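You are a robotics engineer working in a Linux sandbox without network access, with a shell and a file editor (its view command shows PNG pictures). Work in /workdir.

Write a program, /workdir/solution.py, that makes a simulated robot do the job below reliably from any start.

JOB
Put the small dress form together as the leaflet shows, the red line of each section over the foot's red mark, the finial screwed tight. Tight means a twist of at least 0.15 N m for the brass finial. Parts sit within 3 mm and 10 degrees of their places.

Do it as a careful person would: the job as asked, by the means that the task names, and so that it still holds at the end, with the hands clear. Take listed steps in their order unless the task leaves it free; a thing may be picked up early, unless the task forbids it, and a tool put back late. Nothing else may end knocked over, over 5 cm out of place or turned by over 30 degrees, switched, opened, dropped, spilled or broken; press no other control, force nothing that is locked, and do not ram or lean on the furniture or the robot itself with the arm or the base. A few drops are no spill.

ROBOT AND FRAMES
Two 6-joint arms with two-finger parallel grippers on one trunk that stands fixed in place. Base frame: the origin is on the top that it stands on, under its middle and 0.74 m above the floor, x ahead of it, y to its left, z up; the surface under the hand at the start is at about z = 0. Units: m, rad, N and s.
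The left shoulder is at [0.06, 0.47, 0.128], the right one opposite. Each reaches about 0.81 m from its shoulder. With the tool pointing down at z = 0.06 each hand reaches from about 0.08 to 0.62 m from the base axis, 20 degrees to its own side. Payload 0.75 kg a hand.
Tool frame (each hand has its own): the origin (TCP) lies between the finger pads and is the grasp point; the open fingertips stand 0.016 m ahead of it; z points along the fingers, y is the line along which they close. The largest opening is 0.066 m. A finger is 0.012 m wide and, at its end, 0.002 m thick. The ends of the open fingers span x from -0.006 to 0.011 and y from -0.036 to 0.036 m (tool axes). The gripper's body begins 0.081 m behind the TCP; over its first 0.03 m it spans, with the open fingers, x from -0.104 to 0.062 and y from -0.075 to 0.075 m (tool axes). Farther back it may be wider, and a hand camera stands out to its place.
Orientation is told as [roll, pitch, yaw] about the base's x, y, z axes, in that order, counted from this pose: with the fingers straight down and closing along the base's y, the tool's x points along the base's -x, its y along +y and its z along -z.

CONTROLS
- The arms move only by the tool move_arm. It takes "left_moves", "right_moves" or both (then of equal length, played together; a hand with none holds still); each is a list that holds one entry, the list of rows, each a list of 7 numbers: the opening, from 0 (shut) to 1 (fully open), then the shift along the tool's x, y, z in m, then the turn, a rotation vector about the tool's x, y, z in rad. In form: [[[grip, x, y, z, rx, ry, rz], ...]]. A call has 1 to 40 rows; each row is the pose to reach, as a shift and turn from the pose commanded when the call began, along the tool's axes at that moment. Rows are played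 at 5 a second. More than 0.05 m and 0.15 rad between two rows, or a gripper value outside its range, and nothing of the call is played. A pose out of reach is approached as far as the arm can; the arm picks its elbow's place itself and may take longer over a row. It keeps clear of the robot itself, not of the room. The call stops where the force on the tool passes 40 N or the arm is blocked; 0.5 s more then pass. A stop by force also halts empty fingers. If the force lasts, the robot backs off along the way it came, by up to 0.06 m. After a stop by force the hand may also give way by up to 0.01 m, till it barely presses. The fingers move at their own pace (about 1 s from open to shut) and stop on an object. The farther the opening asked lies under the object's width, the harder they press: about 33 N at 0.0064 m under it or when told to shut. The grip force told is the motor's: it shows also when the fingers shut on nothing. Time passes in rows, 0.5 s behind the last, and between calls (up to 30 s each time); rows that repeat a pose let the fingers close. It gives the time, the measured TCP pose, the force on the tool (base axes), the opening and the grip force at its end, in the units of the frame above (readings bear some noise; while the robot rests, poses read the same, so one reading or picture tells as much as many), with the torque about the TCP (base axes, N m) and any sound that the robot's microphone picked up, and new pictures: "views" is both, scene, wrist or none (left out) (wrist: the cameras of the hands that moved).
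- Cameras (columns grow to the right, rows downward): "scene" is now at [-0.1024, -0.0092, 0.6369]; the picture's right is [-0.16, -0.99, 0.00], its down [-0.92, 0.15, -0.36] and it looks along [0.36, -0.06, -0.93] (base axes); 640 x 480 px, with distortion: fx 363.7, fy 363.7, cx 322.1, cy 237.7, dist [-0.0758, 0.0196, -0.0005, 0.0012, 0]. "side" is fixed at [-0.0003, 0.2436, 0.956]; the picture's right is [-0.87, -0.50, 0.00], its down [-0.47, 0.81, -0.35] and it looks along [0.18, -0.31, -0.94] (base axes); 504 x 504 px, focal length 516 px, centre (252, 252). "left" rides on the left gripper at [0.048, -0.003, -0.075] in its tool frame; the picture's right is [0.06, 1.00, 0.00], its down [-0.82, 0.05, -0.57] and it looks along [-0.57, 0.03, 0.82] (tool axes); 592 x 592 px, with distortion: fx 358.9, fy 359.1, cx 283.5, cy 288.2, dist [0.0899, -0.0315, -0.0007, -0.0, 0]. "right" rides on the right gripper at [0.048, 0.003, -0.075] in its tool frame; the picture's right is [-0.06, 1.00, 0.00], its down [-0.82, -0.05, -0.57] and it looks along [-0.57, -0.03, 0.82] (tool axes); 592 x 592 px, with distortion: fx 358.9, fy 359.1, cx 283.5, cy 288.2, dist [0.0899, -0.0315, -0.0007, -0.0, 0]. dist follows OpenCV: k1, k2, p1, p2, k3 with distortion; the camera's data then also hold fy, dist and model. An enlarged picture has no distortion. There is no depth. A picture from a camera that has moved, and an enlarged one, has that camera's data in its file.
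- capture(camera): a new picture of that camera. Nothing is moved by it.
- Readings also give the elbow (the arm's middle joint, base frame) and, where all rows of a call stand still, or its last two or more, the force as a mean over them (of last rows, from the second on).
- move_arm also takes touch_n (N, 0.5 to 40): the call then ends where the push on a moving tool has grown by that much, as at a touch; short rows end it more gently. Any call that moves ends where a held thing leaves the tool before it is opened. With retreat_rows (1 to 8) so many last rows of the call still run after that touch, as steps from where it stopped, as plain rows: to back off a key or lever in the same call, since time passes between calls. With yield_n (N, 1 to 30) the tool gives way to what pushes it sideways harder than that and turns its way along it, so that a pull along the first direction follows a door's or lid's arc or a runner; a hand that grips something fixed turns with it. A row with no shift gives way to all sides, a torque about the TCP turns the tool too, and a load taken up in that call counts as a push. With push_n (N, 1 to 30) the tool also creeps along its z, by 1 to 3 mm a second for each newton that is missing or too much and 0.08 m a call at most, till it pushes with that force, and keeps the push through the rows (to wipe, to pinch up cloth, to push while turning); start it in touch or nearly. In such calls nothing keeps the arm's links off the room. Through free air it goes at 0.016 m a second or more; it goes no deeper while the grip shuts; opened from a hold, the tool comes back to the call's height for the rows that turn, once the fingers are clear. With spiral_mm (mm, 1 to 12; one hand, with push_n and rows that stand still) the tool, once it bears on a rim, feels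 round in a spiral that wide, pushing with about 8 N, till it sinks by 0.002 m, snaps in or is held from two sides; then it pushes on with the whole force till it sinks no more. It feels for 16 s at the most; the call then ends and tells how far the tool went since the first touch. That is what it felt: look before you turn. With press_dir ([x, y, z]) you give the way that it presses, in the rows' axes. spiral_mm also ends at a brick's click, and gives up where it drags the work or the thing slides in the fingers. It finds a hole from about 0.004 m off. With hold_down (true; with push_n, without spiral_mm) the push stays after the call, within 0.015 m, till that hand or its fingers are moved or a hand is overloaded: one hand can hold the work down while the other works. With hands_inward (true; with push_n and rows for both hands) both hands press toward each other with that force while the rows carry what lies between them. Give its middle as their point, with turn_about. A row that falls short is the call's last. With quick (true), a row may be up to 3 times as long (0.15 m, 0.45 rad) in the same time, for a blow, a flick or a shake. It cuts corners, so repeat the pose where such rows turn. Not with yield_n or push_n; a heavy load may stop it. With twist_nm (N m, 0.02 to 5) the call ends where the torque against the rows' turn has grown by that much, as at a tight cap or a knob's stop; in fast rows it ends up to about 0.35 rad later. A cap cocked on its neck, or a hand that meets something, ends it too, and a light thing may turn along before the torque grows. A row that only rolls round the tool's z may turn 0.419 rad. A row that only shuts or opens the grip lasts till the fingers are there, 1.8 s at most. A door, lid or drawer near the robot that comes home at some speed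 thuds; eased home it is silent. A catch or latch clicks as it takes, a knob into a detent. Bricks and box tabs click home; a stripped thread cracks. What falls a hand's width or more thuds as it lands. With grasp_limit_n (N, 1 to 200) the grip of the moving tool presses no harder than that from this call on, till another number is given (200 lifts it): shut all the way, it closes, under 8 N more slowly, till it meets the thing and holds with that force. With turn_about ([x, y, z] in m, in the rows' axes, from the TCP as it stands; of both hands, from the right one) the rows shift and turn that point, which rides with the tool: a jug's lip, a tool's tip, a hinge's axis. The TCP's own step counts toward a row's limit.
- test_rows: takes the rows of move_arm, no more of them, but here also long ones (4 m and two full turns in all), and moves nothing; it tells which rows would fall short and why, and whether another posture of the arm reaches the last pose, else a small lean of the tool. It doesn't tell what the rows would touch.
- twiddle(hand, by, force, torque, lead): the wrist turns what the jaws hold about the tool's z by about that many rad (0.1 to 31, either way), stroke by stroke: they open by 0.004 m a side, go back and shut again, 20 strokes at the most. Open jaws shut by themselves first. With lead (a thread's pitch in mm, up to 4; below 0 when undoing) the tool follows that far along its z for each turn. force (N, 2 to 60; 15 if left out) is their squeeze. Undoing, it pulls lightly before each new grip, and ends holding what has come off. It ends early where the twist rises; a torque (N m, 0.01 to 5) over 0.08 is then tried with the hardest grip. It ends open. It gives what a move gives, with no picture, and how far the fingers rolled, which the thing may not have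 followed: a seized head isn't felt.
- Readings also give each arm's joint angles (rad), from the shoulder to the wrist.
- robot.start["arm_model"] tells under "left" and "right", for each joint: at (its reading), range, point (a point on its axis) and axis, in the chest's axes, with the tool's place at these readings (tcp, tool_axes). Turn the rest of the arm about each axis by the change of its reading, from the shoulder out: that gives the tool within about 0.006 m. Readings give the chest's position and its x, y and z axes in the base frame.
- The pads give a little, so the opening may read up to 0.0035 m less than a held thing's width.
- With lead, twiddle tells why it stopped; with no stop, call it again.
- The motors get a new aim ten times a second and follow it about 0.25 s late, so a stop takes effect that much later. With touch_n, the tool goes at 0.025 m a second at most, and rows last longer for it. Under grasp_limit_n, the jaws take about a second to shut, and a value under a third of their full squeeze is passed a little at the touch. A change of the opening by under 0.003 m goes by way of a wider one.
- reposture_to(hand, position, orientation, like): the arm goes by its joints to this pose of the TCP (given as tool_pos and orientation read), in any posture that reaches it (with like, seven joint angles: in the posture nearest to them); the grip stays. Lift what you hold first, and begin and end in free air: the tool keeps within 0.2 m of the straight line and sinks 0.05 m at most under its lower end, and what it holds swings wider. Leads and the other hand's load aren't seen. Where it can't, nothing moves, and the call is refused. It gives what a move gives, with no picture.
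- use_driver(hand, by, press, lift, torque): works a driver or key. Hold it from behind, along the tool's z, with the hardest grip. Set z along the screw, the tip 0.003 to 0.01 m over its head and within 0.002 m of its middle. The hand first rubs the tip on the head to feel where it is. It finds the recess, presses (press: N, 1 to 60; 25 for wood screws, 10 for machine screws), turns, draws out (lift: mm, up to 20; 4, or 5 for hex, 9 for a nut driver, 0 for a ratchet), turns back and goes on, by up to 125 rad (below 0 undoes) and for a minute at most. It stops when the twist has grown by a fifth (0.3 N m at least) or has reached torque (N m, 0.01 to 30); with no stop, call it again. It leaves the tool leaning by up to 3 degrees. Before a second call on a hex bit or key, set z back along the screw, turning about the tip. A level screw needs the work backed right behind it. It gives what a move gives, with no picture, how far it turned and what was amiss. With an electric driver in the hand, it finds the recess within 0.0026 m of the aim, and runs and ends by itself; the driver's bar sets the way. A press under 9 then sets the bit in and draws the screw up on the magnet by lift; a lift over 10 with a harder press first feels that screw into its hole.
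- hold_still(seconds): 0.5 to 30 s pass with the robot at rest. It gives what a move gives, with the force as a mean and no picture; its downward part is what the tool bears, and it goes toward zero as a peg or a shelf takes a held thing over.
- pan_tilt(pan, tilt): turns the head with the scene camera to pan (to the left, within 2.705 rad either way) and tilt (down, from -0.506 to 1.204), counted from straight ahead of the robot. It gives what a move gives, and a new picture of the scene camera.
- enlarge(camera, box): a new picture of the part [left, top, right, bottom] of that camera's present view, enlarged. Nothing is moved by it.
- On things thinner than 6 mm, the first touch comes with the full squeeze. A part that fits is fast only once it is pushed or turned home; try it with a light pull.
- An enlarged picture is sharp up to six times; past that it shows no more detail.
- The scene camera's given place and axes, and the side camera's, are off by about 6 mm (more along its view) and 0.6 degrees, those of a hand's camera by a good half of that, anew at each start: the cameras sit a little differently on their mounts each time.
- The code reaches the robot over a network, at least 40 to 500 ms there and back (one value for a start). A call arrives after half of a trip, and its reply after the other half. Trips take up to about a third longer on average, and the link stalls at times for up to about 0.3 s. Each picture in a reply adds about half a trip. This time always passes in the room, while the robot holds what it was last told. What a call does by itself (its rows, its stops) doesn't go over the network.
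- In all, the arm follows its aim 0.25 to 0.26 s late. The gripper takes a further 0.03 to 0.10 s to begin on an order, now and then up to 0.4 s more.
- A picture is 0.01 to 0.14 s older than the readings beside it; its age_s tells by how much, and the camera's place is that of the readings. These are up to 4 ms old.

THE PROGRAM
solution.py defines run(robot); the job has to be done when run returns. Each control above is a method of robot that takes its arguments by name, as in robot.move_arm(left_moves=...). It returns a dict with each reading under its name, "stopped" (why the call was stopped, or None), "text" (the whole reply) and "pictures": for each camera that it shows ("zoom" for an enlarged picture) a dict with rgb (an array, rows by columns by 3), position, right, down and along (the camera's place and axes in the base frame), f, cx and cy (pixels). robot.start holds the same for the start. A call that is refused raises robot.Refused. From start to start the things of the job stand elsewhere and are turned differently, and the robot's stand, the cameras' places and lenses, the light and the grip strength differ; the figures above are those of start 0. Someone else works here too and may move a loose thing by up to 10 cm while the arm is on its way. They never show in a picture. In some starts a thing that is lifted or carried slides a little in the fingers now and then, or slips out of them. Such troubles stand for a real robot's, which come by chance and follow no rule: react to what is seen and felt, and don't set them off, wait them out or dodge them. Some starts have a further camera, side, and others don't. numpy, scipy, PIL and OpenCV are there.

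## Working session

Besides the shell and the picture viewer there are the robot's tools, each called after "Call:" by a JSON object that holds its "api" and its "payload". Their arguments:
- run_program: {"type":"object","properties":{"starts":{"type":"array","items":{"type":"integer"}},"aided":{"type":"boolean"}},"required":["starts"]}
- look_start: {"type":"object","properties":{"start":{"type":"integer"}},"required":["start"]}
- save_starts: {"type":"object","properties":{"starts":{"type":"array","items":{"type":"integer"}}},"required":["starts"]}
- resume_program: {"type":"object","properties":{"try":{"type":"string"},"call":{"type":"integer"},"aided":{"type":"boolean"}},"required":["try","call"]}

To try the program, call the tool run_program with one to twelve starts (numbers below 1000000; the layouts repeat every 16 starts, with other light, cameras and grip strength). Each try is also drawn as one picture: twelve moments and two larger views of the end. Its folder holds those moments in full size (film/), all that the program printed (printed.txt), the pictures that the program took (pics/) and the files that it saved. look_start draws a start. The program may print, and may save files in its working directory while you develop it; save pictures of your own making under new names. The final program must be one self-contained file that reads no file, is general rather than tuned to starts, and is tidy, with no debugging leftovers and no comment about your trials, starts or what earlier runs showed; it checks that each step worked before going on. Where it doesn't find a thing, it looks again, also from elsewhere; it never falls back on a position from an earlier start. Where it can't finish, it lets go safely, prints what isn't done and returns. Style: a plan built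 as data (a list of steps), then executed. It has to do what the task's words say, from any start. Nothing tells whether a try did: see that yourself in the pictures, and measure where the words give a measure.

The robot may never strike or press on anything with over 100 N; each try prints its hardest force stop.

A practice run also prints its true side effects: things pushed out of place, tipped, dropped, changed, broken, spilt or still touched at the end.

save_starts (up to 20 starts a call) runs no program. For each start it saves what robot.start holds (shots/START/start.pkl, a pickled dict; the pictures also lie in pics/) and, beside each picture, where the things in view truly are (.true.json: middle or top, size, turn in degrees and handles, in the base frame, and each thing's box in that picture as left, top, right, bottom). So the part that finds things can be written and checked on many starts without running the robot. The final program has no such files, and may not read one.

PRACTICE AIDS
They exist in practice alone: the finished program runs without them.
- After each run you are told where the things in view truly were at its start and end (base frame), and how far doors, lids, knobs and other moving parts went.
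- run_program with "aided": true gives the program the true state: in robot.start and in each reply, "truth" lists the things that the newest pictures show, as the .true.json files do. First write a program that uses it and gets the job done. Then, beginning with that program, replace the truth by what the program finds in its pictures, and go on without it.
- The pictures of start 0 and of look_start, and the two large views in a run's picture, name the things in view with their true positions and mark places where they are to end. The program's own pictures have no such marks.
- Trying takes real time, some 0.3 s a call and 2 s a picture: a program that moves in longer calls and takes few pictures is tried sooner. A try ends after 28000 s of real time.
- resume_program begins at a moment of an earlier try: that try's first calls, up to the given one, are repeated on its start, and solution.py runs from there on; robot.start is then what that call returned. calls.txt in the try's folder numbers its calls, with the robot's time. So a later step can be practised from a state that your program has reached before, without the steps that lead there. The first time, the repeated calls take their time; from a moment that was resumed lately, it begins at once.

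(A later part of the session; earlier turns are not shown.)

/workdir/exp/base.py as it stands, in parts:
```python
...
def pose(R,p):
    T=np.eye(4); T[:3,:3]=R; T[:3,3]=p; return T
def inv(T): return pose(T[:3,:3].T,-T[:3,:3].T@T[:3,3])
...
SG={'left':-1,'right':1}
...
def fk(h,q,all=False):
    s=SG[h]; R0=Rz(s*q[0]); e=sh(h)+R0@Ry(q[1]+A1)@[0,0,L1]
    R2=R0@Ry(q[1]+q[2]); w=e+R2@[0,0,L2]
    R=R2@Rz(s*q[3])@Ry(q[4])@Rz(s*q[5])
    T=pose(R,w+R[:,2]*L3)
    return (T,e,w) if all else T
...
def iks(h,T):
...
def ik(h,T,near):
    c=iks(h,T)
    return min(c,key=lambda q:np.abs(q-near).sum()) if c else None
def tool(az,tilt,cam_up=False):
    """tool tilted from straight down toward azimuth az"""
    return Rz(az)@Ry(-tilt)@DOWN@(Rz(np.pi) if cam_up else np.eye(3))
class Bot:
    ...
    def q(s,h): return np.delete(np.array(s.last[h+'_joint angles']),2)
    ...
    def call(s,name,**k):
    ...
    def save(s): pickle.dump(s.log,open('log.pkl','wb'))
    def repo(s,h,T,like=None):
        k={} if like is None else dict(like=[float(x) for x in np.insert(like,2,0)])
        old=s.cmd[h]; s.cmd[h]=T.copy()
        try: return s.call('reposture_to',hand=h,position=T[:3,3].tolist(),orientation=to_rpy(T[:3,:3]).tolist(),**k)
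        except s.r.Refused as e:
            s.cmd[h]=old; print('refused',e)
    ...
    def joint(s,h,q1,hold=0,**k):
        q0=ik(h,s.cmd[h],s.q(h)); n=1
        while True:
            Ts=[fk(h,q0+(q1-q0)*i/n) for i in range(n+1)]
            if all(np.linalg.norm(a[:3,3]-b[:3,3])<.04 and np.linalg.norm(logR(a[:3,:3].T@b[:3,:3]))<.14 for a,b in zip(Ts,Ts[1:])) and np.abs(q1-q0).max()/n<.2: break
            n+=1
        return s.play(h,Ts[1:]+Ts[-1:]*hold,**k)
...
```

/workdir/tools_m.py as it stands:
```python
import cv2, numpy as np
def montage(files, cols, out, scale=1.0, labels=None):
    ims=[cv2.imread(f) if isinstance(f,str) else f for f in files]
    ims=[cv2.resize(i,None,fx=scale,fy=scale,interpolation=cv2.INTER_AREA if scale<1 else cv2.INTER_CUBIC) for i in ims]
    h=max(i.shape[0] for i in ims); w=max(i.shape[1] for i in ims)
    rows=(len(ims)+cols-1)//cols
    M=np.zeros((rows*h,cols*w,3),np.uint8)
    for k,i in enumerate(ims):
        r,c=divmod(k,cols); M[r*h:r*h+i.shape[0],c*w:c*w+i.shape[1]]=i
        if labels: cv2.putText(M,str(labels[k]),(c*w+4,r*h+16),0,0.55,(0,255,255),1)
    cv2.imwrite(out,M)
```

Call:
{"api": "run_program", "payload": {"starts": [1], "aided": true}}

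```text
start 1: the program ran to its end; ended at 23 s after 11 calls; force stops 0; side effects: none; picture: runs/004_start1/film.png
truly, at the start (base frame, m): iron foot middle [0.19, -0.076, 0.02], turned -91.0 degrees; square pole middle [0.17, -0.336, 0.028], turned 94.0 degrees; wooden column middle [0.328, -0.132, 0.018], turned 52.0 degrees; hip section middle [0.345, 0.112, 0.031], turned -9.0 degrees; waist section middle [0.154, 0.091, 0.029], turned -9.0 degrees; bust section middle [0.074, 0.333, 0.036], turned -153.0 degrees; neck piece middle [0.11, -0.255, 0.018], turned 14.0 degrees; neck plate middle [0.24, 0.051, 0.005], turned -119.0 degrees; brass finial middle [0.074, -0.076, 0.015], turned 180.0 degrees; pink scarf middle [0.395, 0.408, 0.018], its own corners [[0.434, 0.383, 0.001], [0.495, 0.49, 0.001], [0.3, 0.501, 0.001], [0.266, 0.341, 0.001]], 37% lying open; yellow t-shirt middle [0.372, -0.544, 0.009], its own corners (two of the hem, then the upper outer ends) [[0.438, -0.423, 0.002], [0.431, -0.425, 0.016], [0.509, -0.525, 0.009], [0.518, -0.535, 0.01]], the middle of its top edge [0.276, -0.447, 0.023], 32% lying open; dress form leaflet middle [0.528, -0.174, 0.133], turned -110.0 degrees; pole board middle [0.167, -0.276, 0.011], turned -86.0 degrees; section board middle [0.203, 0.171, 0.004], turned -97.0 degrees
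truly, at the end (base frame, m): iron foot middle [0.19, -0.076, 0.02], turned -91.0 degrees; square pole middle [0.17, -0.336, 0.028], turned 94.0 degrees; wooden column middle [0.328, -0.132, 0.018], turned 52.0 degrees; hip section middle [0.345, 0.112, 0.031], turned -9.0 degrees; waist section middle [0.154, 0.091, 0.029], turned -9.0 degrees; bust section middle [0.074, 0.333, 0.036], turned -153.0 degrees; neck piece middle [0.11, -0.255, 0.018], turned 14.0 degrees; neck plate middle [0.24, 0.051, 0.005], turned -119.0 degrees; brass finial middle [0.074, -0.076, 0.015], turned 180.0 degrees; section board middle [0.203, 0.171, 0.004], turned -97.0 degrees; pole board middle [0.167, -0.276, 0.011], turned -86.0 degrees; dress form leaflet middle [0.528, -0.174, 0.133], turned -110.0 degrees; pink scarf middle [0.395, 0.408, 0.018], its own corners [[0.434, 0.383, 0.001], [0.495, 0.49, 0.001], [0.3, 0.501, 0.001], [0.266, 0.341, 0.001]], 37% lying open
))]
9 enlarge None [('left', array([ 0.3, -0.2, -5.9]), array([ 0.9174,  0.2842, -0.2888])), ('right', array([ 0.5, -0.4, -4.3]), array([-0.8001,  0.3181, -0.2532]))]
10 move_arm 22.6 [('left', array([ 0.6, -0.1, -6.9]), array([0.8013, 0.2888, 0.3341])), ('right', array([ 0.7, -0.4, -4.6]), array([-0.7997,  0.3807, -0.1572]))]
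11 enlarge None [('left', array([ 0.6, -0.1, -6.9]), array([0.8013, 0.2888, 0.3341])), ('right', array([ 0.7, -0.4, -4.6]), array([-0.7997,  0.3807, -0.1572]))]
[{'name': 'iron foot', 'centre': [0.19, -0.076, 0.02], 'size': [0.116, 0.116, 0.04], 'yaw': -91.0, 'tilt': 0, 'foot_top_z': [0.0, 0.04]}, {'name': 'square pole', 'centre': [0.17, -0.336, 0.028], 'size': [0.034, 0.034, 0.273], 'yaw': 94.0, 'tilt': 90, 'foot_top_z': [0.011, 0.045]}, {'name': 'wooden column', 'centre': [0.328, -0.132, 0.018], 'size': [0.032, 0.032, 0.036], 'yaw': 52.0, 'tilt': 0, 'foot_top_z': [0.0, 0.036]}, {'name': 'hip section', 'centre': [0.345, 0.112, 0.031], 'size': [0.086, 0.055, 0.05], 'yaw': -9.0, 'tilt': 9, 'foot_top_z': [0.0, 0.063]}, {'name': 'waist section', 'centre': [0.154, 0.091, 0.029], 'size': [0.07, 0.048, 0.042], 'yaw': -9.0, 'tilt': 0, 'foot_top_z': [0.008, 0.05]}, {'name': 'bust section', 'centre': [0.074, 0.333, 0.036], 'size': [0.091, 0.054, 0.071], 'yaw': -153.0, 'tilt': 0, 'foot_top_z': [0.0, 0.071]}, {'name': 'neck piece', 'centre': [0.11, -0.255, 0.018], 'size': [0.027, 0.026, 0.02], 'yaw': 14.0, 'tilt': 0, 'foot_top_z': [0.008, 0.028]}, {'name': 'neck plate', 'centre': [0.24, 0.051, 0.005], 'size': [0.032, 0.032, 0.009], 'yaw': -119.0, 'tilt': 0, 'foot_top_z': [0.0, 0.009]}, {'name': 'brass finial', 'centre': [0.074, -0.076, 0.015], 'size': [0.027, 0.027, 0.03], 'yaw': 180.0, 'tilt': 0, 'foot_top_z': [0.0, 0.03]}, {'name': 'section board', 'centre': [0.203, 0.171, 0.004], 'size': [0.19, 0.27, 0.008], 'yaw': -97.0, 'tilt': 0, 'foot_top_z': [0.0, 0.008]}, {'name': 'pole board', 'centre': [0.167, -0.276, 0.011], 'size': [0.17, 0.29, 0.022], 'yaw': -86.0, 'tilt': 0, 'foot_top_z': [0.0, 0.022]}, {'name': 'dress form leaflet', 'centre': [0.528, -0.174, 0.133], 'size': [0.42, 0.193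, 0.265], 'yaw': -110.0, 'tilt': 0, 'foot_top_z': [0.0, 0.265]}, {'name': 'pink scarf', 'centre': [0.395, 0.408, 0.018], 'corners': [[0.254, 0.316, 0.013], [0.483, 0.34, 0.002], [0.495, 0.49, 0.001], [0.317, 0.528, 0.001]], 'top_z': 0.068, 'own_corners': [[0.434, 0.383, 0.001], [0.495, 0.49, 0.001], [0.3, 0.501, 0.001], [0.266, 0.341, 0.001]], 'lies_open': 0.37}]
```

```bash
cd /workdir; head -c 5200 runs/004_start1/printed.txt | cut -c1-260; ls runs/004_start1 runs/004_start1/pics/*.png; python3 -c "
from tools_m import *
import glob
f=sorted(glob.glob('runs/004_start1/pics/*.png'))[4:]; print(f)
montage(f,4,'tmp/m0.png',0.8,[x[-14:] for x in f])
"
```

```text
clock: 1.6
left_tool_pos: [0.3958, 0.4697, 0.2043]
left_orientation: [0.001, 0.01, -0.003]
left_ft_force: [1.1, 0.4, -0.3]
left_torque: [0.05, 0.03, 0.01]
left_grip_width: 0.0659
left_finger_force: 0.0
left_joint angles: [0.002, -0.068, 0.0, 1.73, -0.002, 1.492, -0.003]
left_elbow: [0.0991, 0.47, 0.4309]
right_tool_pos: [0.3044, -0.2983, 0.241]
right_orientation: [-0.014, 0.022, 0.0]
right_ft_force: [2.8, 1.5, 0.3]
right_torque: [0.07, -0.05, -0.01]
right_grip_width: 0.0659
right_finger_force: 0.1
right_joint angles: [0.613, -0.183, 0.0, 1.73, 0.002, 1.621, 0.611]
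right_elbow: [0.0631, -0.4681, 0.4339]
chest position: [0.0001, -0.0, 0.1282]
chest axes: [[1.0, 0.0, 0.0], [0.0, 1.0, 0.0], [0.0, 0.0, 1.0]]
head pan, tilt: [-0.044, 0.998]
clock: 6.8
left_tool_pos: [0.2026, 0.0816, 0.1952]
left_orientation: [-0.004, 0.012, -1.564]
left_ft_force: [-0.9, 2.9, -1.8]
left_torque: [-0.08, -0.03, 0.0]
left_grip_width: 0.0659
left_finger_force: 0.0
left_joint angles: [1.22, 0.195, 0.0, 1.429, -0.002, 1.531, -0.344]
left_elbow: [0.0999, 0.3601, 0.4111]
right_tool_pos: [0.3026, -0.2985, 0.2412]
right_orientation: [-0.016, 0.022, 0.002]
right_ft_force: [2.4, 2.0, 0.7]
right_torque: [0.04, -0.02, -0.02]
right_grip_width: 0.0659
right_finger_force: 0.1
right_joint angles: [0.614, -0.187, 0.0, 1.733, 0.0, 1.623, 0.613]
right_elbow: [0.062, -0.468, 0.434]
left joints allow a turn about the tool's z of: [2.618, -3.316]
chest position: [0.0001, -0.0, 0.1282]
chest axes: [[1.0, 0.0, 0.0], [0.0, 1.0, 0.0], [0.0, 0.0, 1.0]]
head pan, tilt: [-0.044, 0.998]
1 reposture_to 1.6 [('left', array([ 0. ,  0. , -0.1]), array([0., 0., 0.])), ('right', array([ 4.4,  1.7, -9. ]), array([-0.8021,  1.2605,  0.0088]))]
2 reposture_to 3.2 [('left', array([ 4.6, -1.5, -8.7]), array([ 0.8021,  1.2032, -0.0084])), ('right', array([ 3.3,  1.9, -8.6]), array([-0.9167,  1.2605,  0.0101]))]
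3 move_arm 6.8 [('left', array([ 2.6,  1.6, -4.8]), array([0.6868, 0.2315, 0.3908])), ('right', array([ 2.6,  1.5, -8.8]), array([-0.918 ,  1.2596,  0.1247]))]
4 move_arm 10.8 [('left', array([ 2.4,  0.2, -4.4]), array([0.6875, 0.0579, 0.1033])), ('right', array([ 1.4, -0.2, -3.2]), array([-0.6864,  0.2224, -0.2824]))]
5 move_arm 14.6 [('left', array([ 0.7, -0.4, -5.7]), array([ 0.8027,  0.1691, -0.4023])), ('right', array([ 0.8, -0.3, -3.8]), array([-0.8009,  0.2234, -0.2826]))]
6 capture None [('left', array([ 0.7, -0.4, -5.7]), array([ 0.8027,  0.1691, -0.4023])), ('right', array([ 0.8, -0.3, -3.8]), array([-0.8009,  0.2234, -0.2826]))]
7 enlarge None [('left', array([ 0.7, -0.4, -5.7]), array([ 0.8027,  0.1691, -0.4023])), ('right', array([ 0.8, -0.3, -3.8]), array([-0.8009,  0.2234, -0.2826]))]
8 move_arm 18.4 [('left', array([ 0.3, -0.2, -5.9]), array([ 0.9174,  0.2842, -0.2888])), ('right', array([ 0.5, -0.4, -4.3]), array([-0.8001,  0.3181, -0.2532]))]
9 enlarge None [('left', array([ 0.3, -0.2, -5.9]), array([ 0.9174,  0.2842, -0.2888])), ('right', array([ 0.5, -0.4, -4.3]), array([-0.8001,  0.3181, -0.2532]))]
10 move_arm 22.6 [('left', array([ 0.6, -0.1, -6.9]), array([0.8013, 0.2888, 0.3341])), ('right', array([ 0.7, -0.4, -4.6]), array([-0.7997,  0.3807, -0.1572]))]
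11 enlarge None [('left', array([ 0.6, -0.1, -6.9]), array([0.8013, 0.2888, 0.3341])), ('right', array([ 0.7, -0.4, -4.6]), array([-0.7997,  0.3807, -0.1572]))]
[{'name': 'iron foot', 'centre': [0.19, -0.076, 0.02], 'size': [0.116, 0.116, 0.04], 'yaw': -91.0, 'tilt': 0, 'foot_top_z': [0.0, 0.04]}, {'name': 'square pole', 'centre': [0.17, -0.336, 0.028], 'size': [0.034, 0.034, 0.273], 'yaw': 94.0, 'tilt': 90, 'foot_top
runs/004_start1/pics/000_left.png
runs/004_start1/pics/000_right.png
runs/004_start1/pics/000_scene.png
runs/004_start1/pics/000_side.png
runs/004_start1/pics/005_right.png
runs/004_start1/pics/005_scene.png
runs/004_start1/pics/006_left.png
runs/004_start1/pics/006_scene.png
runs/004_start1/pics/007_right.png
runs/004_start1/pics/008_zoom.png
runs/004_start1/pics/009_left.png
runs/004_start1/pics/009_scene.png
runs/004_start1/pics/010_zoom.png
runs/004_start1/pics/011_left.png
runs/004_start1/pics/011_scene.png
runs/004_start1/pics/012_zoom.png

runs/004_start1:
calls.txt
film
film.png
log.pkl
pics
printed.txt
solution.py
['runs/004_start1/pics/005_right.png', 'runs/004_start1/pics/005_scene.png', 'runs/004_start1/pics/006_left.png', 'runs/004_start1/pics/006_scene.png', 'runs/004_start1/pics/007_right.png', 'runs/004_start1/pics/008_zoom.png', 'runs/004_start1/pics/009_left.png', 'runs/004_start1/pics/009_scene.png', 'runs/004_start1/pics/010_zoom.png', 'runs/004_start1/pics/011_left.png', 'runs/004_start1/pics/011_scene.png', 'runs/004_start1/pics/012_zoom.png']
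```

View /workdir/tmp/m0.png

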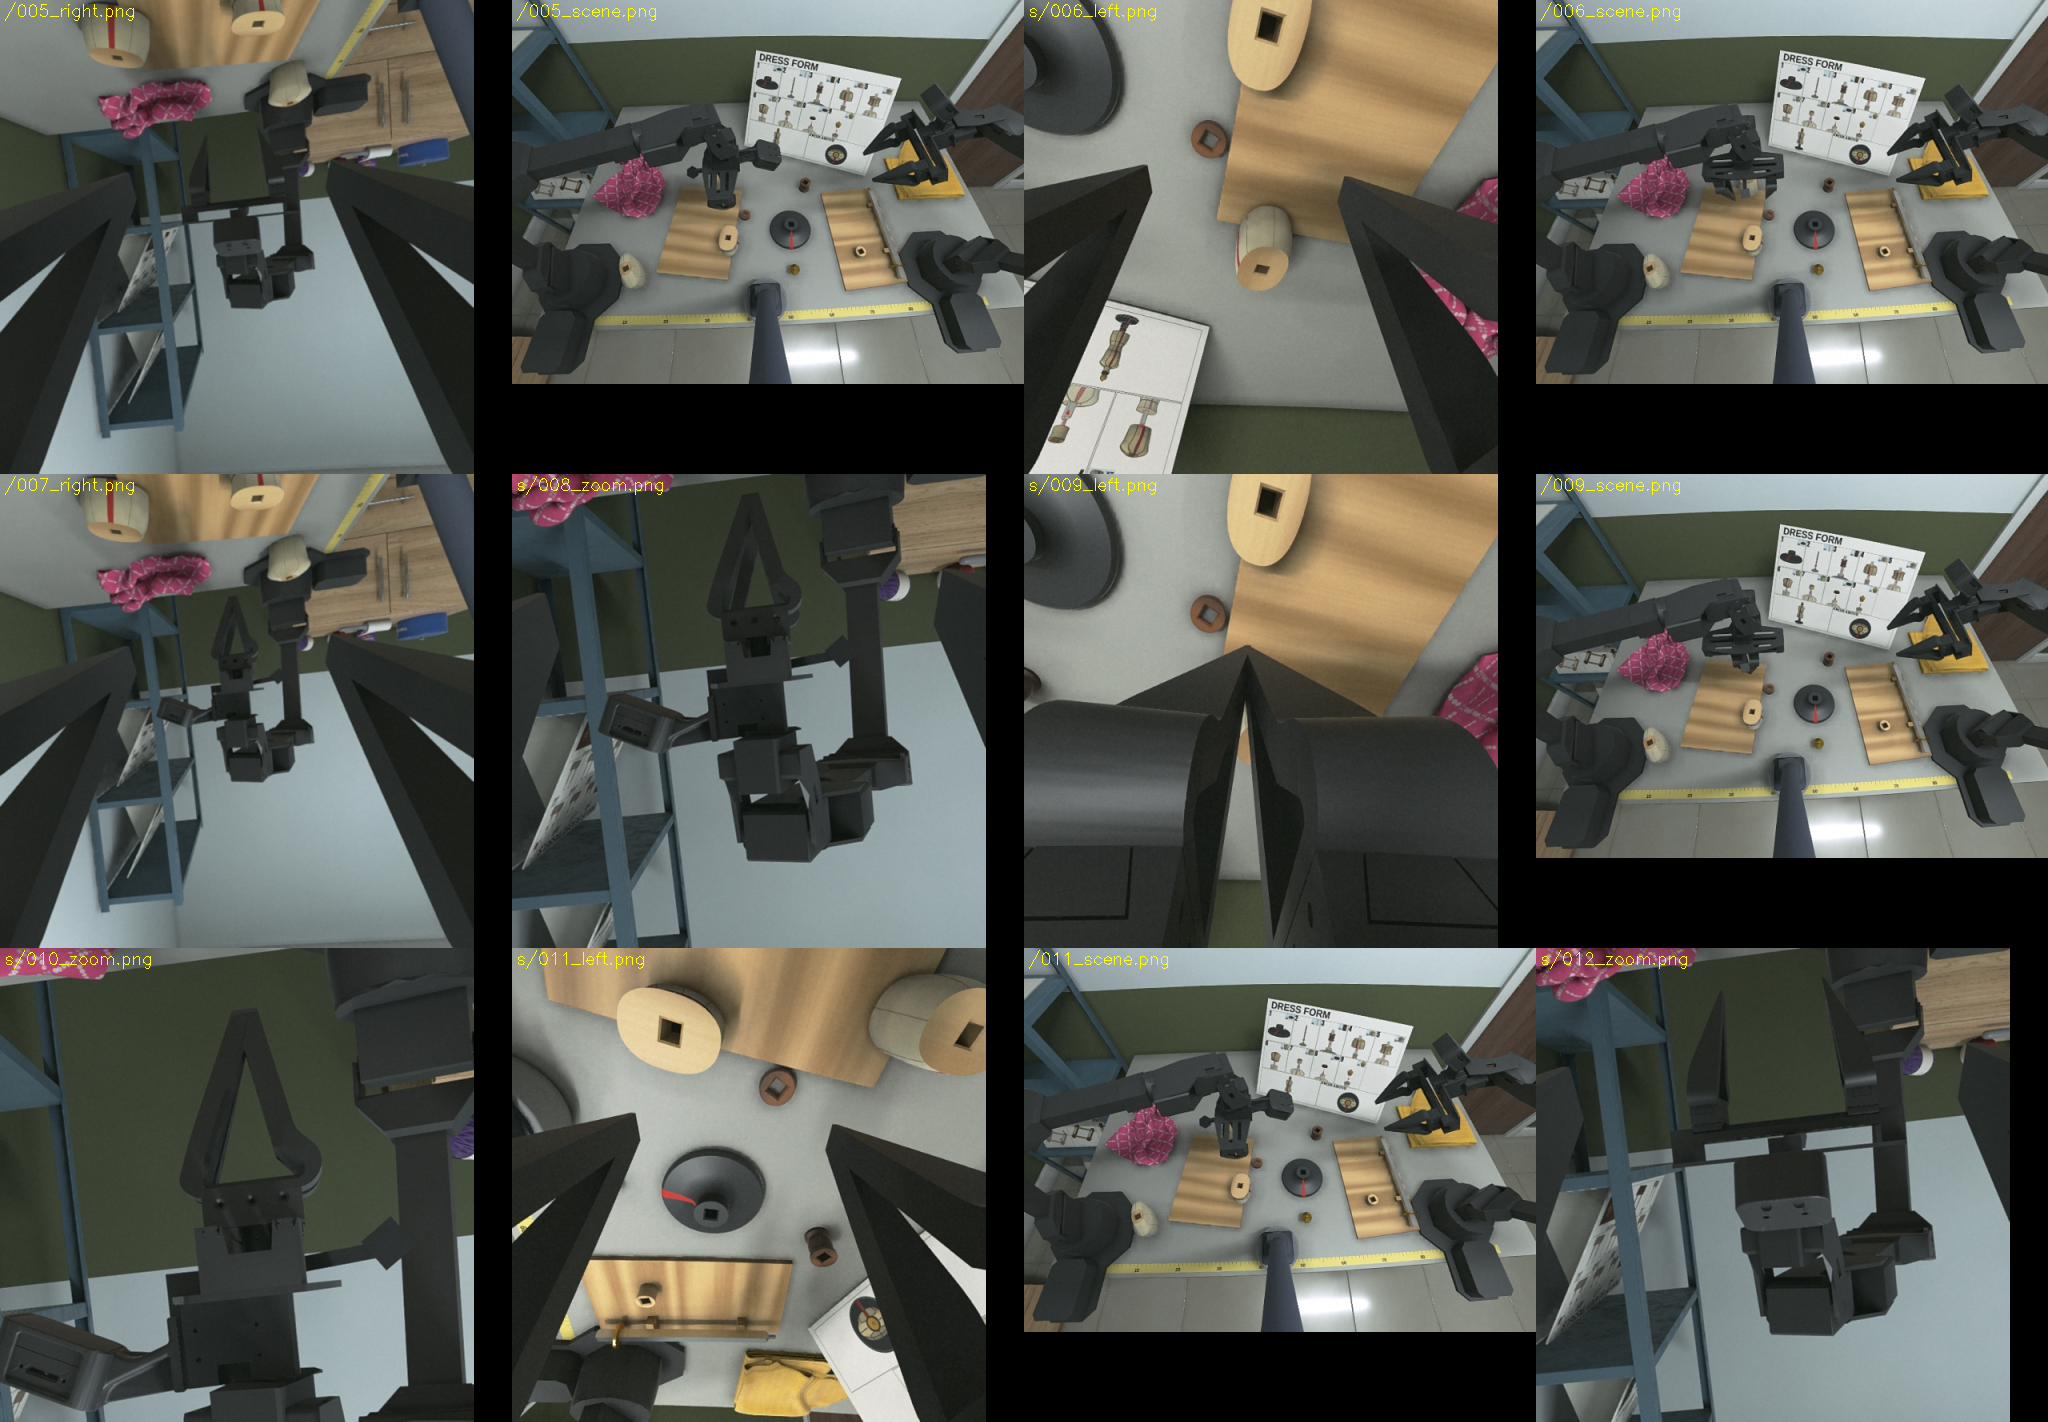

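```bash
cd /workdir; cat > exp/an.py <<'E'
import sys; sys.path.insert(0,'/workdir/exp'); sys.path.insert(0,'/workdir')
from base import *
import cv2, json, glob
from tools_m import montage
def loadpic(f):
    p=json.load(open(f[:-4]+'.json')); p={k:(np.array(v) if isinstance(v,list) else v) for k,v in p.items()}
    p['rgb']=cv2.imread(f)[:,:,::-1].copy(); return p
def camT(p):
    R=np.array([p['right'],p['down'],p['along']]).T; u,s,vt=np.linalg.svd(R); return pose(u@vt,p['position'])
def proj(p,X,T=None):
    T=camT(p) if T is None else T
    Y=(np.asarray(X)-T[:3,3])@T[:3,:3]; x=Y[...,0]/Y[...,2]; y=Y[...,1]/Y[...,2]
    if 'dist' in p:
        k1,k2,p1,p2,k3=p['dist']; r=x*x+y*y; g=1+k1*r+k2*r*r+k3*r**3
        x,y=x*g+2*p1*x*y+p2*(r+2*x*x),y*g+p1*(r+2*y*y)+2*p2*x*y
    return np.stack([p['f']*x+p['cx'],p.get('fy',p['f'])*y+p['cy']],-1)
def rectify(p,T,ua,va,ur,vr,res=.0003,Tc=None):
    u=np.arange(*ur,res); v=np.arange(*vr,res)[::-1]; U,V=np.meshgrid(u,v)
    X=T[:3,3]+U[...,None]*T[:3,ua]+V[...,None]*T[:3,va]
    m=proj(p,X,Tc).astype(np.float32); return cv2.remap(p['rgb'][:,:,::-1],m[...,0],m[...,1],cv2.INTER_CUBIC),u,v
def grid(im,u,v,step=.02,gamma=1):
    im=(255*(im/255.)**gamma).astype(np.uint8)
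    for a in np.arange(np.ceil(u[0]/step)*step,u[-1],step):
        c=int(np.abs(u-a).argmin()); im[::3,c]=(0,255,255); cv2.putText(im,'%d'%round(a*1000),(c+2,12),0,.4,(0,255,255))
    for a in np.arange(np.ceil(v[-1]/step)*step,v[0],step):
        c=int(np.abs(v-a).argmin()); im[c,::3]=(0,255,255); cv2.putText(im,'%d'%round(a*1000),(2,c-2),0,.4,(0,255,255))
    return im
E
python3 - <<'E'
import sys; sys.path.insert(0,'/workdir/exp')
from an import *
L=pickle.load(open('runs/004_start1/log.pkl','rb'))
a=grid(*rectify(loadpic('runs/004_start1/pics/008_zoom.png'),L[6]['T']['left'],0,2,(-.13,.1),(-.23,.04)),gamma=.55)
b=grid(*rectify(loadpic('runs/004_start1/pics/012_zoom.png'),L[10]['T']['left'],1,2,(-.11,.11),(-.23,.04)),gamma=.55)
montage([a,b],2,'tmp/m0.png')
for e in L:
    for c,p in e['pics'].items():
        h='left' if c=='left' else 'right'
        if c!='scene': D=inv(e['T'][h])@camT(p); print(c,D[:3,3],D[:3,:3].T.ravel(), p['f'],p['cx'],p['cy'])
print(L[6]['text']); print(L[6]['args'])
E
```

```text
right [ 0.0479  0.0022 -0.075 ] [-0.059   0.9983  0.0015 -0.8173 -0.0474 -0.5742 -0.5731 -0.0351  0.8187] 358.9 283.5 288.2
left [ 0.0477 -0.0029 -0.0742] [ 0.0601  0.9982  0.0009 -0.8162  0.0497 -0.5756 -0.5746  0.0338  0.8177] 358.9 283.5 288.2
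right [ 0.0482  0.0021 -0.0747] [-0.0587  0.9983 -0.0008 -0.8165 -0.0485 -0.5753 -0.5743 -0.0331  0.8179] 358.9 283.5 288.2
zoom [ 0.0482  0.0022 -0.0747] [-0.0588  0.9983 -0.0009 -0.8166 -0.0486 -0.5752 -0.5743 -0.0331  0.818 ] 718.5 283.4 292.2
left [ 0.0479 -0.0029 -0.0738] [ 0.0603  0.9982  0.001  -0.8156  0.0499 -0.5765 -0.5755  0.0339  0.8171] 358.9 283.5 288.2
zoom [ 0.048   0.0021 -0.0748] [-0.0584  0.9983 -0.0004 -0.8168 -0.048  -0.575  -0.574  -0.0332  0.8182] 1187.6 274.7 484.9
left [ 0.0477 -0.0033 -0.0741] [ 0.06    0.9982 -0.001  -0.817   0.0486 -0.5746 -0.5735  0.0353  0.8185] 358.9 283.5 288.2
zoom [ 0.0479  0.0024 -0.0749] [-0.0587  0.9983  0.0007 -0.8167 -0.0477 -0.575  -0.574  -0.0343  0.8181] 718.5 283.4 292.2
2.00 times; it has an f, cx and cy of its own
{'camera': 'right', 'box': [140, 140, 440, 440]}
```

View /workdir/tmp/m0.png

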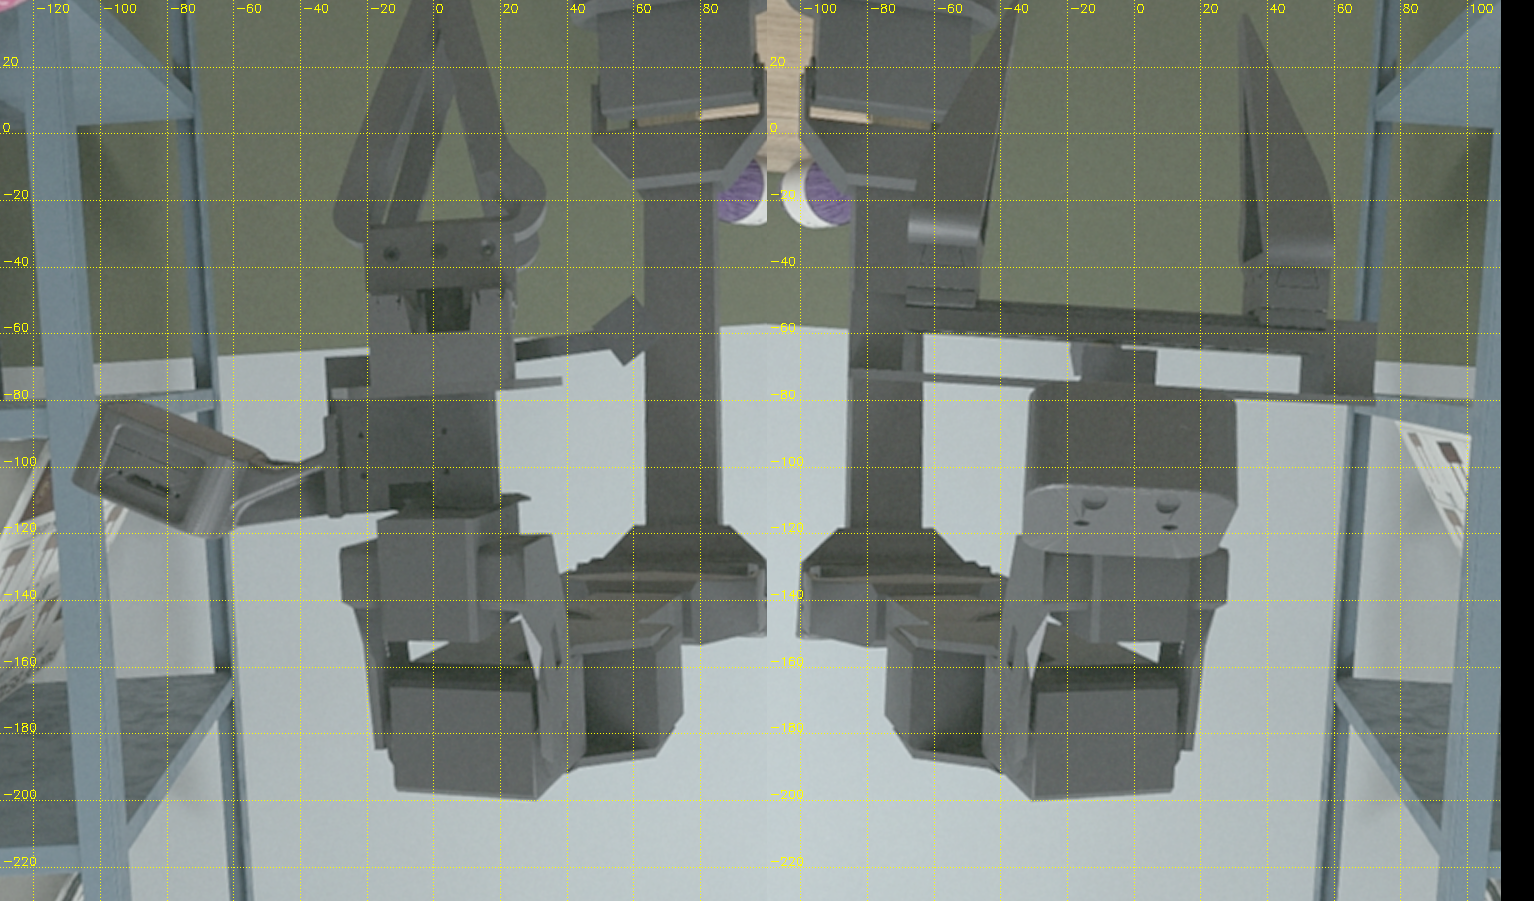

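```bash
cd /workdir
cat > exp/e2.py <<'E'
CAM={'left':pose(np.array([[.06,.9982,.001],[-.8165,.0495,-.5755],[-.5746,.034,.8177]]).T,[.048,-.003,-.075]),
     'right':pose(np.array([[-.0587,.9983,0],[-.8166,-.048,-.5752],[-.574,-.0335,.818]]).T,[.048,.003,-.075])}
def look_pose(h,target,az,el,dist,up=False,off=.2):
    """camera at dist from target, looking toward az, el below horizontal; target 'off' rad into the free half"""
    d=np.array([np.cos(az)*np.cos(el),np.sin(az)*np.cos(el),-np.sin(el)])
    tilt=np.pi/2-el+((.61-off) if up else -(.61-off))
    R=tool(az,tilt,up)
    return pose(R,np.array(target)-d*dist-R@CAM[h][:3,3])
def safe(h,q):
    T,e,w=fk(h,q,True)
    P=np.array([[0,0,.016],[0,.07,-.09],[0,-.07,-.09],[.062,0,-.08],[-.108,0,-.11],[-.1,0,-.14],[0,0,-.2],[0,0,-.15]])@T[:3,:3].T+T[:3,3]
    P=np.vstack([P,w+(e-w)*np.linspace(0,1,6)[:,None]])
    if P[:,2].min()<.115: return False
    if np.any((P[:,0]>.37+np.clip(P[:,2],0,.3)*.3)&(P[:,2]<.33)&(P[:,1]<.19)&(P[:,1]>-.4)): return False
    if np.any(np.hypot(P[:,0]+.25*P[:,2],P[:,1])<.1): return False
    if np.any(P[:,1]*SG[h]>.25): return False
    return abs(q[4])>.25
def run(robot):
    b=Bot(robot); rng=np.random.default_rng(1)
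    tr={t['name']:t for t in robot.start['truth']}
    home={h:pose(tool(0,0),[.33,-.47*SG[h],.25]) for h in SG}
    for h in SG: b.repo(h,home[h])
    sc=robot.start['pictures']['scene']
    def px(p,X):
        Y=np.array([p['right'],p['down'],p['along']])@(np.array(X)-p['position']); return np.array([p['f']*Y[0]/Y[2]+p['cx'],p['f']*Y[1]/Y[2]+p['cy']])
    b.call('capture',camera='scene')
    names=['iron foot','wooden column','hip section','waist section','bust section','neck piece','neck plate','brass finial']
    for X in [tr[n]['centre'] for n in names]+[[.06,-.31,.03],[.29,-.29,.03]]:
        u=px(sc,X); b.call('enlarge',camera='scene',box=[int(u[0]-48),int(u[1]-36),int(u[0]+48),int(u[1]+36)])
    for h,targets in (('left',['hip section','waist section','bust section','neck piece','iron foot','waist section','bust section','hip section','neck plate','iron foot','bust section','waist section','hip section','bust section','iron foot','brass finial']),
                      ('right',['iron foot','wooden column','brass finial','bust section','tenon','stud','wooden column','brass finial','iron foot','neck piece','waist section','tenon','stud','bust section','iron foot','wooden column'])):
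        for n in targets:
            X={'tenon':[.06,-.307,.028],'stud':[.3,-.29,.028]}.get(n) or tr[n]['centre']
            for k in range(3000):
                T=look_pose(h,X,rng.uniform(-np.pi,np.pi),rng.uniform(.35,.7+k/600*.8) if rng.random()<.97 else rng.uniform(.7,1.4),rng.uniform(.22,.33),rng.random()<.3)
                q0=ik(h,b.cmd[h],b.q(h)); c=[q for q in iks(h,T) if q[4]>0 and np.abs(q[[3,5]]).max()<2.9]
                if c and all(safe(h,q0+(c[0]-q0)*s) for s in np.linspace(0,1,25)): break
            else: print('no view',n); continue
            r=b.joint(h,c[0],hold=2,views='wrist'); b.log[-1]['target']=n
            if r['stopped']: b.save(); return
            u=px(r['pictures'][h],X); s=85
            u=np.clip(u,s,591-s)
            b.call('enlarge',camera=h,box=[int(u[0]-s),int(u[1]-s),int(u[0]+s),int(u[1]+s)])
        b.repo(h,pose(tool(0,0),[.25,-.35*SG[h],.3]))
        b.repo(h,home[h])
    b.save()
E
cat exp/base.py exp/e2.py > solution.py
```

```text
(no output)
```

Call:
{"api": "run_program", "payload": {"starts": [7], "aided": true}}

```text
start 7: the program ran to its end; ended at 162 s after 79 calls; force stops 0; side effects: none; picture: runs/005_start7/film.png
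truly, at the start (base frame, m): iron foot middle [0.19, 0.004, 0.02], turned -91.0 degrees; square pole middle [0.176, -0.299, 0.028], turned 94.0 degrees; wooden column middle [0.206, -0.098, 0.018], turned -160.0 degrees; hip section middle [0.088, 0.298, 0.033], turned 70.0 degrees; waist section middle [0.079, 0.141, 0.029], turned 113.0 degrees; bust section middle [0.301, 0.058, 0.036], turned -81.0 degrees; neck piece middle [0.165, 0.096, 0.01], turned 173.0 degrees; neck plate middle [-0.006, 0.195, 0.005], turned -71.0 degrees; brass finial middle [0.291, -0.029, 0.015], turned -83.0 degrees; dress form leaflet middle [0.487, -0.108, 0.133], turned -89.0 degrees; pole board middle [0.173, -0.239, 0.011], turned -86.0 degrees; section board middle [0.158, 0.22, 0.004], turned -90.0 degrees; pink scarf middle [0.395, 0.458, 0.018], its own corners [[0.434, 0.434, 0.001], [0.495, 0.54, 0.001], [0.3, 0.551, 0.001], [0.266, 0.391, 0.001]], 37% lying open; yellow t-shirt middle [0.372, -0.494, 0.009], its own corners (two of the hem, then the upper outer ends) [[0.438, -0.373, 0.002], [0.431, -0.374, 0.016], [0.509, -0.475, 0.009], [0.519, -0.485, 0.01]], the middle of its top edge [0.276, -0.397, 0.023], 32% lying open
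truly, at the end (base frame, m): iron foot middle [0.19, 0.004, 0.02], turned -91.0 degrees; square pole middle [0.176, -0.299, 0.028], turned 94.0 degrees; wooden column middle [0.206, -0.098, 0.018], turned -160.0 degrees; hip section middle [0.088, 0.298, 0.033], turned 70.0 degrees; waist section middle [0.079, 0.141, 0.029], turned 113.0 degrees; bust section middle [0.301, 0.058, 0.036], turned -81.0 degrees; neck piece middle [0.165, 0.096, 0.01], turned 173.0 degrees; neck plate middle [-0.006, 0.195, 0.005], turned -71.0 degrees; brass finial middle [0.291, -0.029, 0.015], turned -83.0 degrees; pink scarf middle [0.395, 0.458, 0.018], its own corners [[0.434, 0.434, 0.001], [0.495, 0.54, 0.001], [0.3, 0.551, 0.001], [0.266, 0.391, 0.001]], 37% lying open; yellow t-shirt middle [0.372, -0.494, 0.009], its own corners (two of the hem, then the upper outer ends) [[0.438, -0.373, 0.002], [0.431, -0.374, 0.016], [0.509, -0.475, 0.009], [0.519, -0.485, 0.01]], the middle of its top edge [0.276, -0.397, 0.023], 32% lying open; pole board middle [0.173, -0.239, 0.011], turned -86.0 degrees; section board middle [0.158, 0.22, 0.004], turned -90.0 degrees; dress form leaflet middle [0.487, -0.108, 0.133], turned -89.0 degrees
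no view bust section
```

```bash
cd /workdir; python3 - <<'E'
import sys; sys.path.insert(0,'/workdir/exp')
from an import *
f=sorted(glob.glob('runs/005_start7/pics/*zoom.png')); print(len(f))
montage(f[10:],8,'tmp/m0.png',.42,[x[-12:-9] for x in f[10:]])
E
```

```text
41
```

View /workdir/tmp/m0.png

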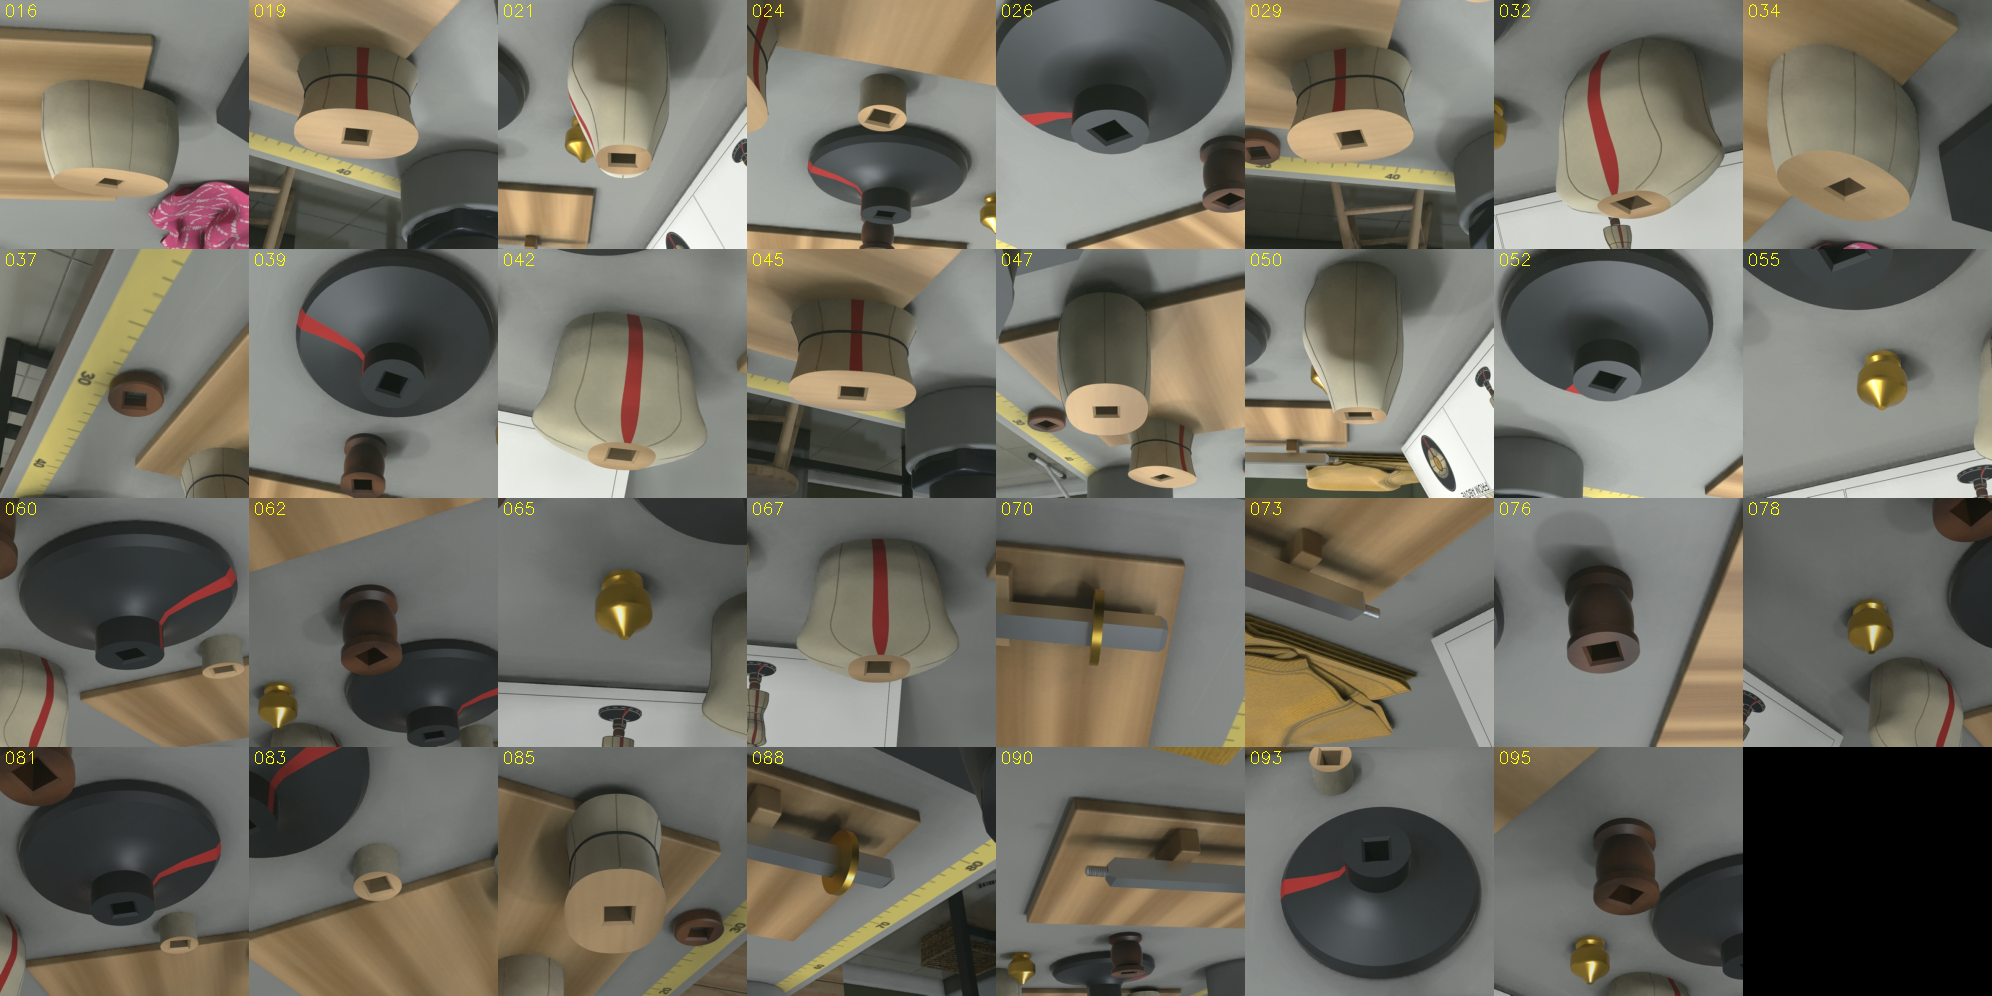

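```bash
cd /workdir; python3 - <<'E'
import sys; sys.path.insert(0,'/workdir/exp')
from an import *
def g(n,c=None,s=1):
    im=cv2.imread(f'runs/005_start7/pics/{n:03d}_zoom.png')[::-1,::-1]
    im=(255*(im/255.)**.7).astype(np.uint8)
    if c:
        x,y=591-c[0],591-c[1]; r=int(296/s); x=np.clip(x,r,591-r); y=np.clip(y,r,591-r); im=cv2.resize(im[y-r:y+r,x-r:x+r],(592,592),interpolation=cv2.INTER_CUBIC)
    return im
montage([g(42),g(50),g(16),g(45,(250,260),1.5),g(76,(255,290),2),g(65,(300,250),3),g(60),g(70,(280,310),2),g(90,(260,290),3.5),g(37,(330,345),3.5),g(24,(320,245),3.5),g(26,(270,300),2.5)],4,'tmp/m0.png',.8)
E
```

```text
(no output)
```

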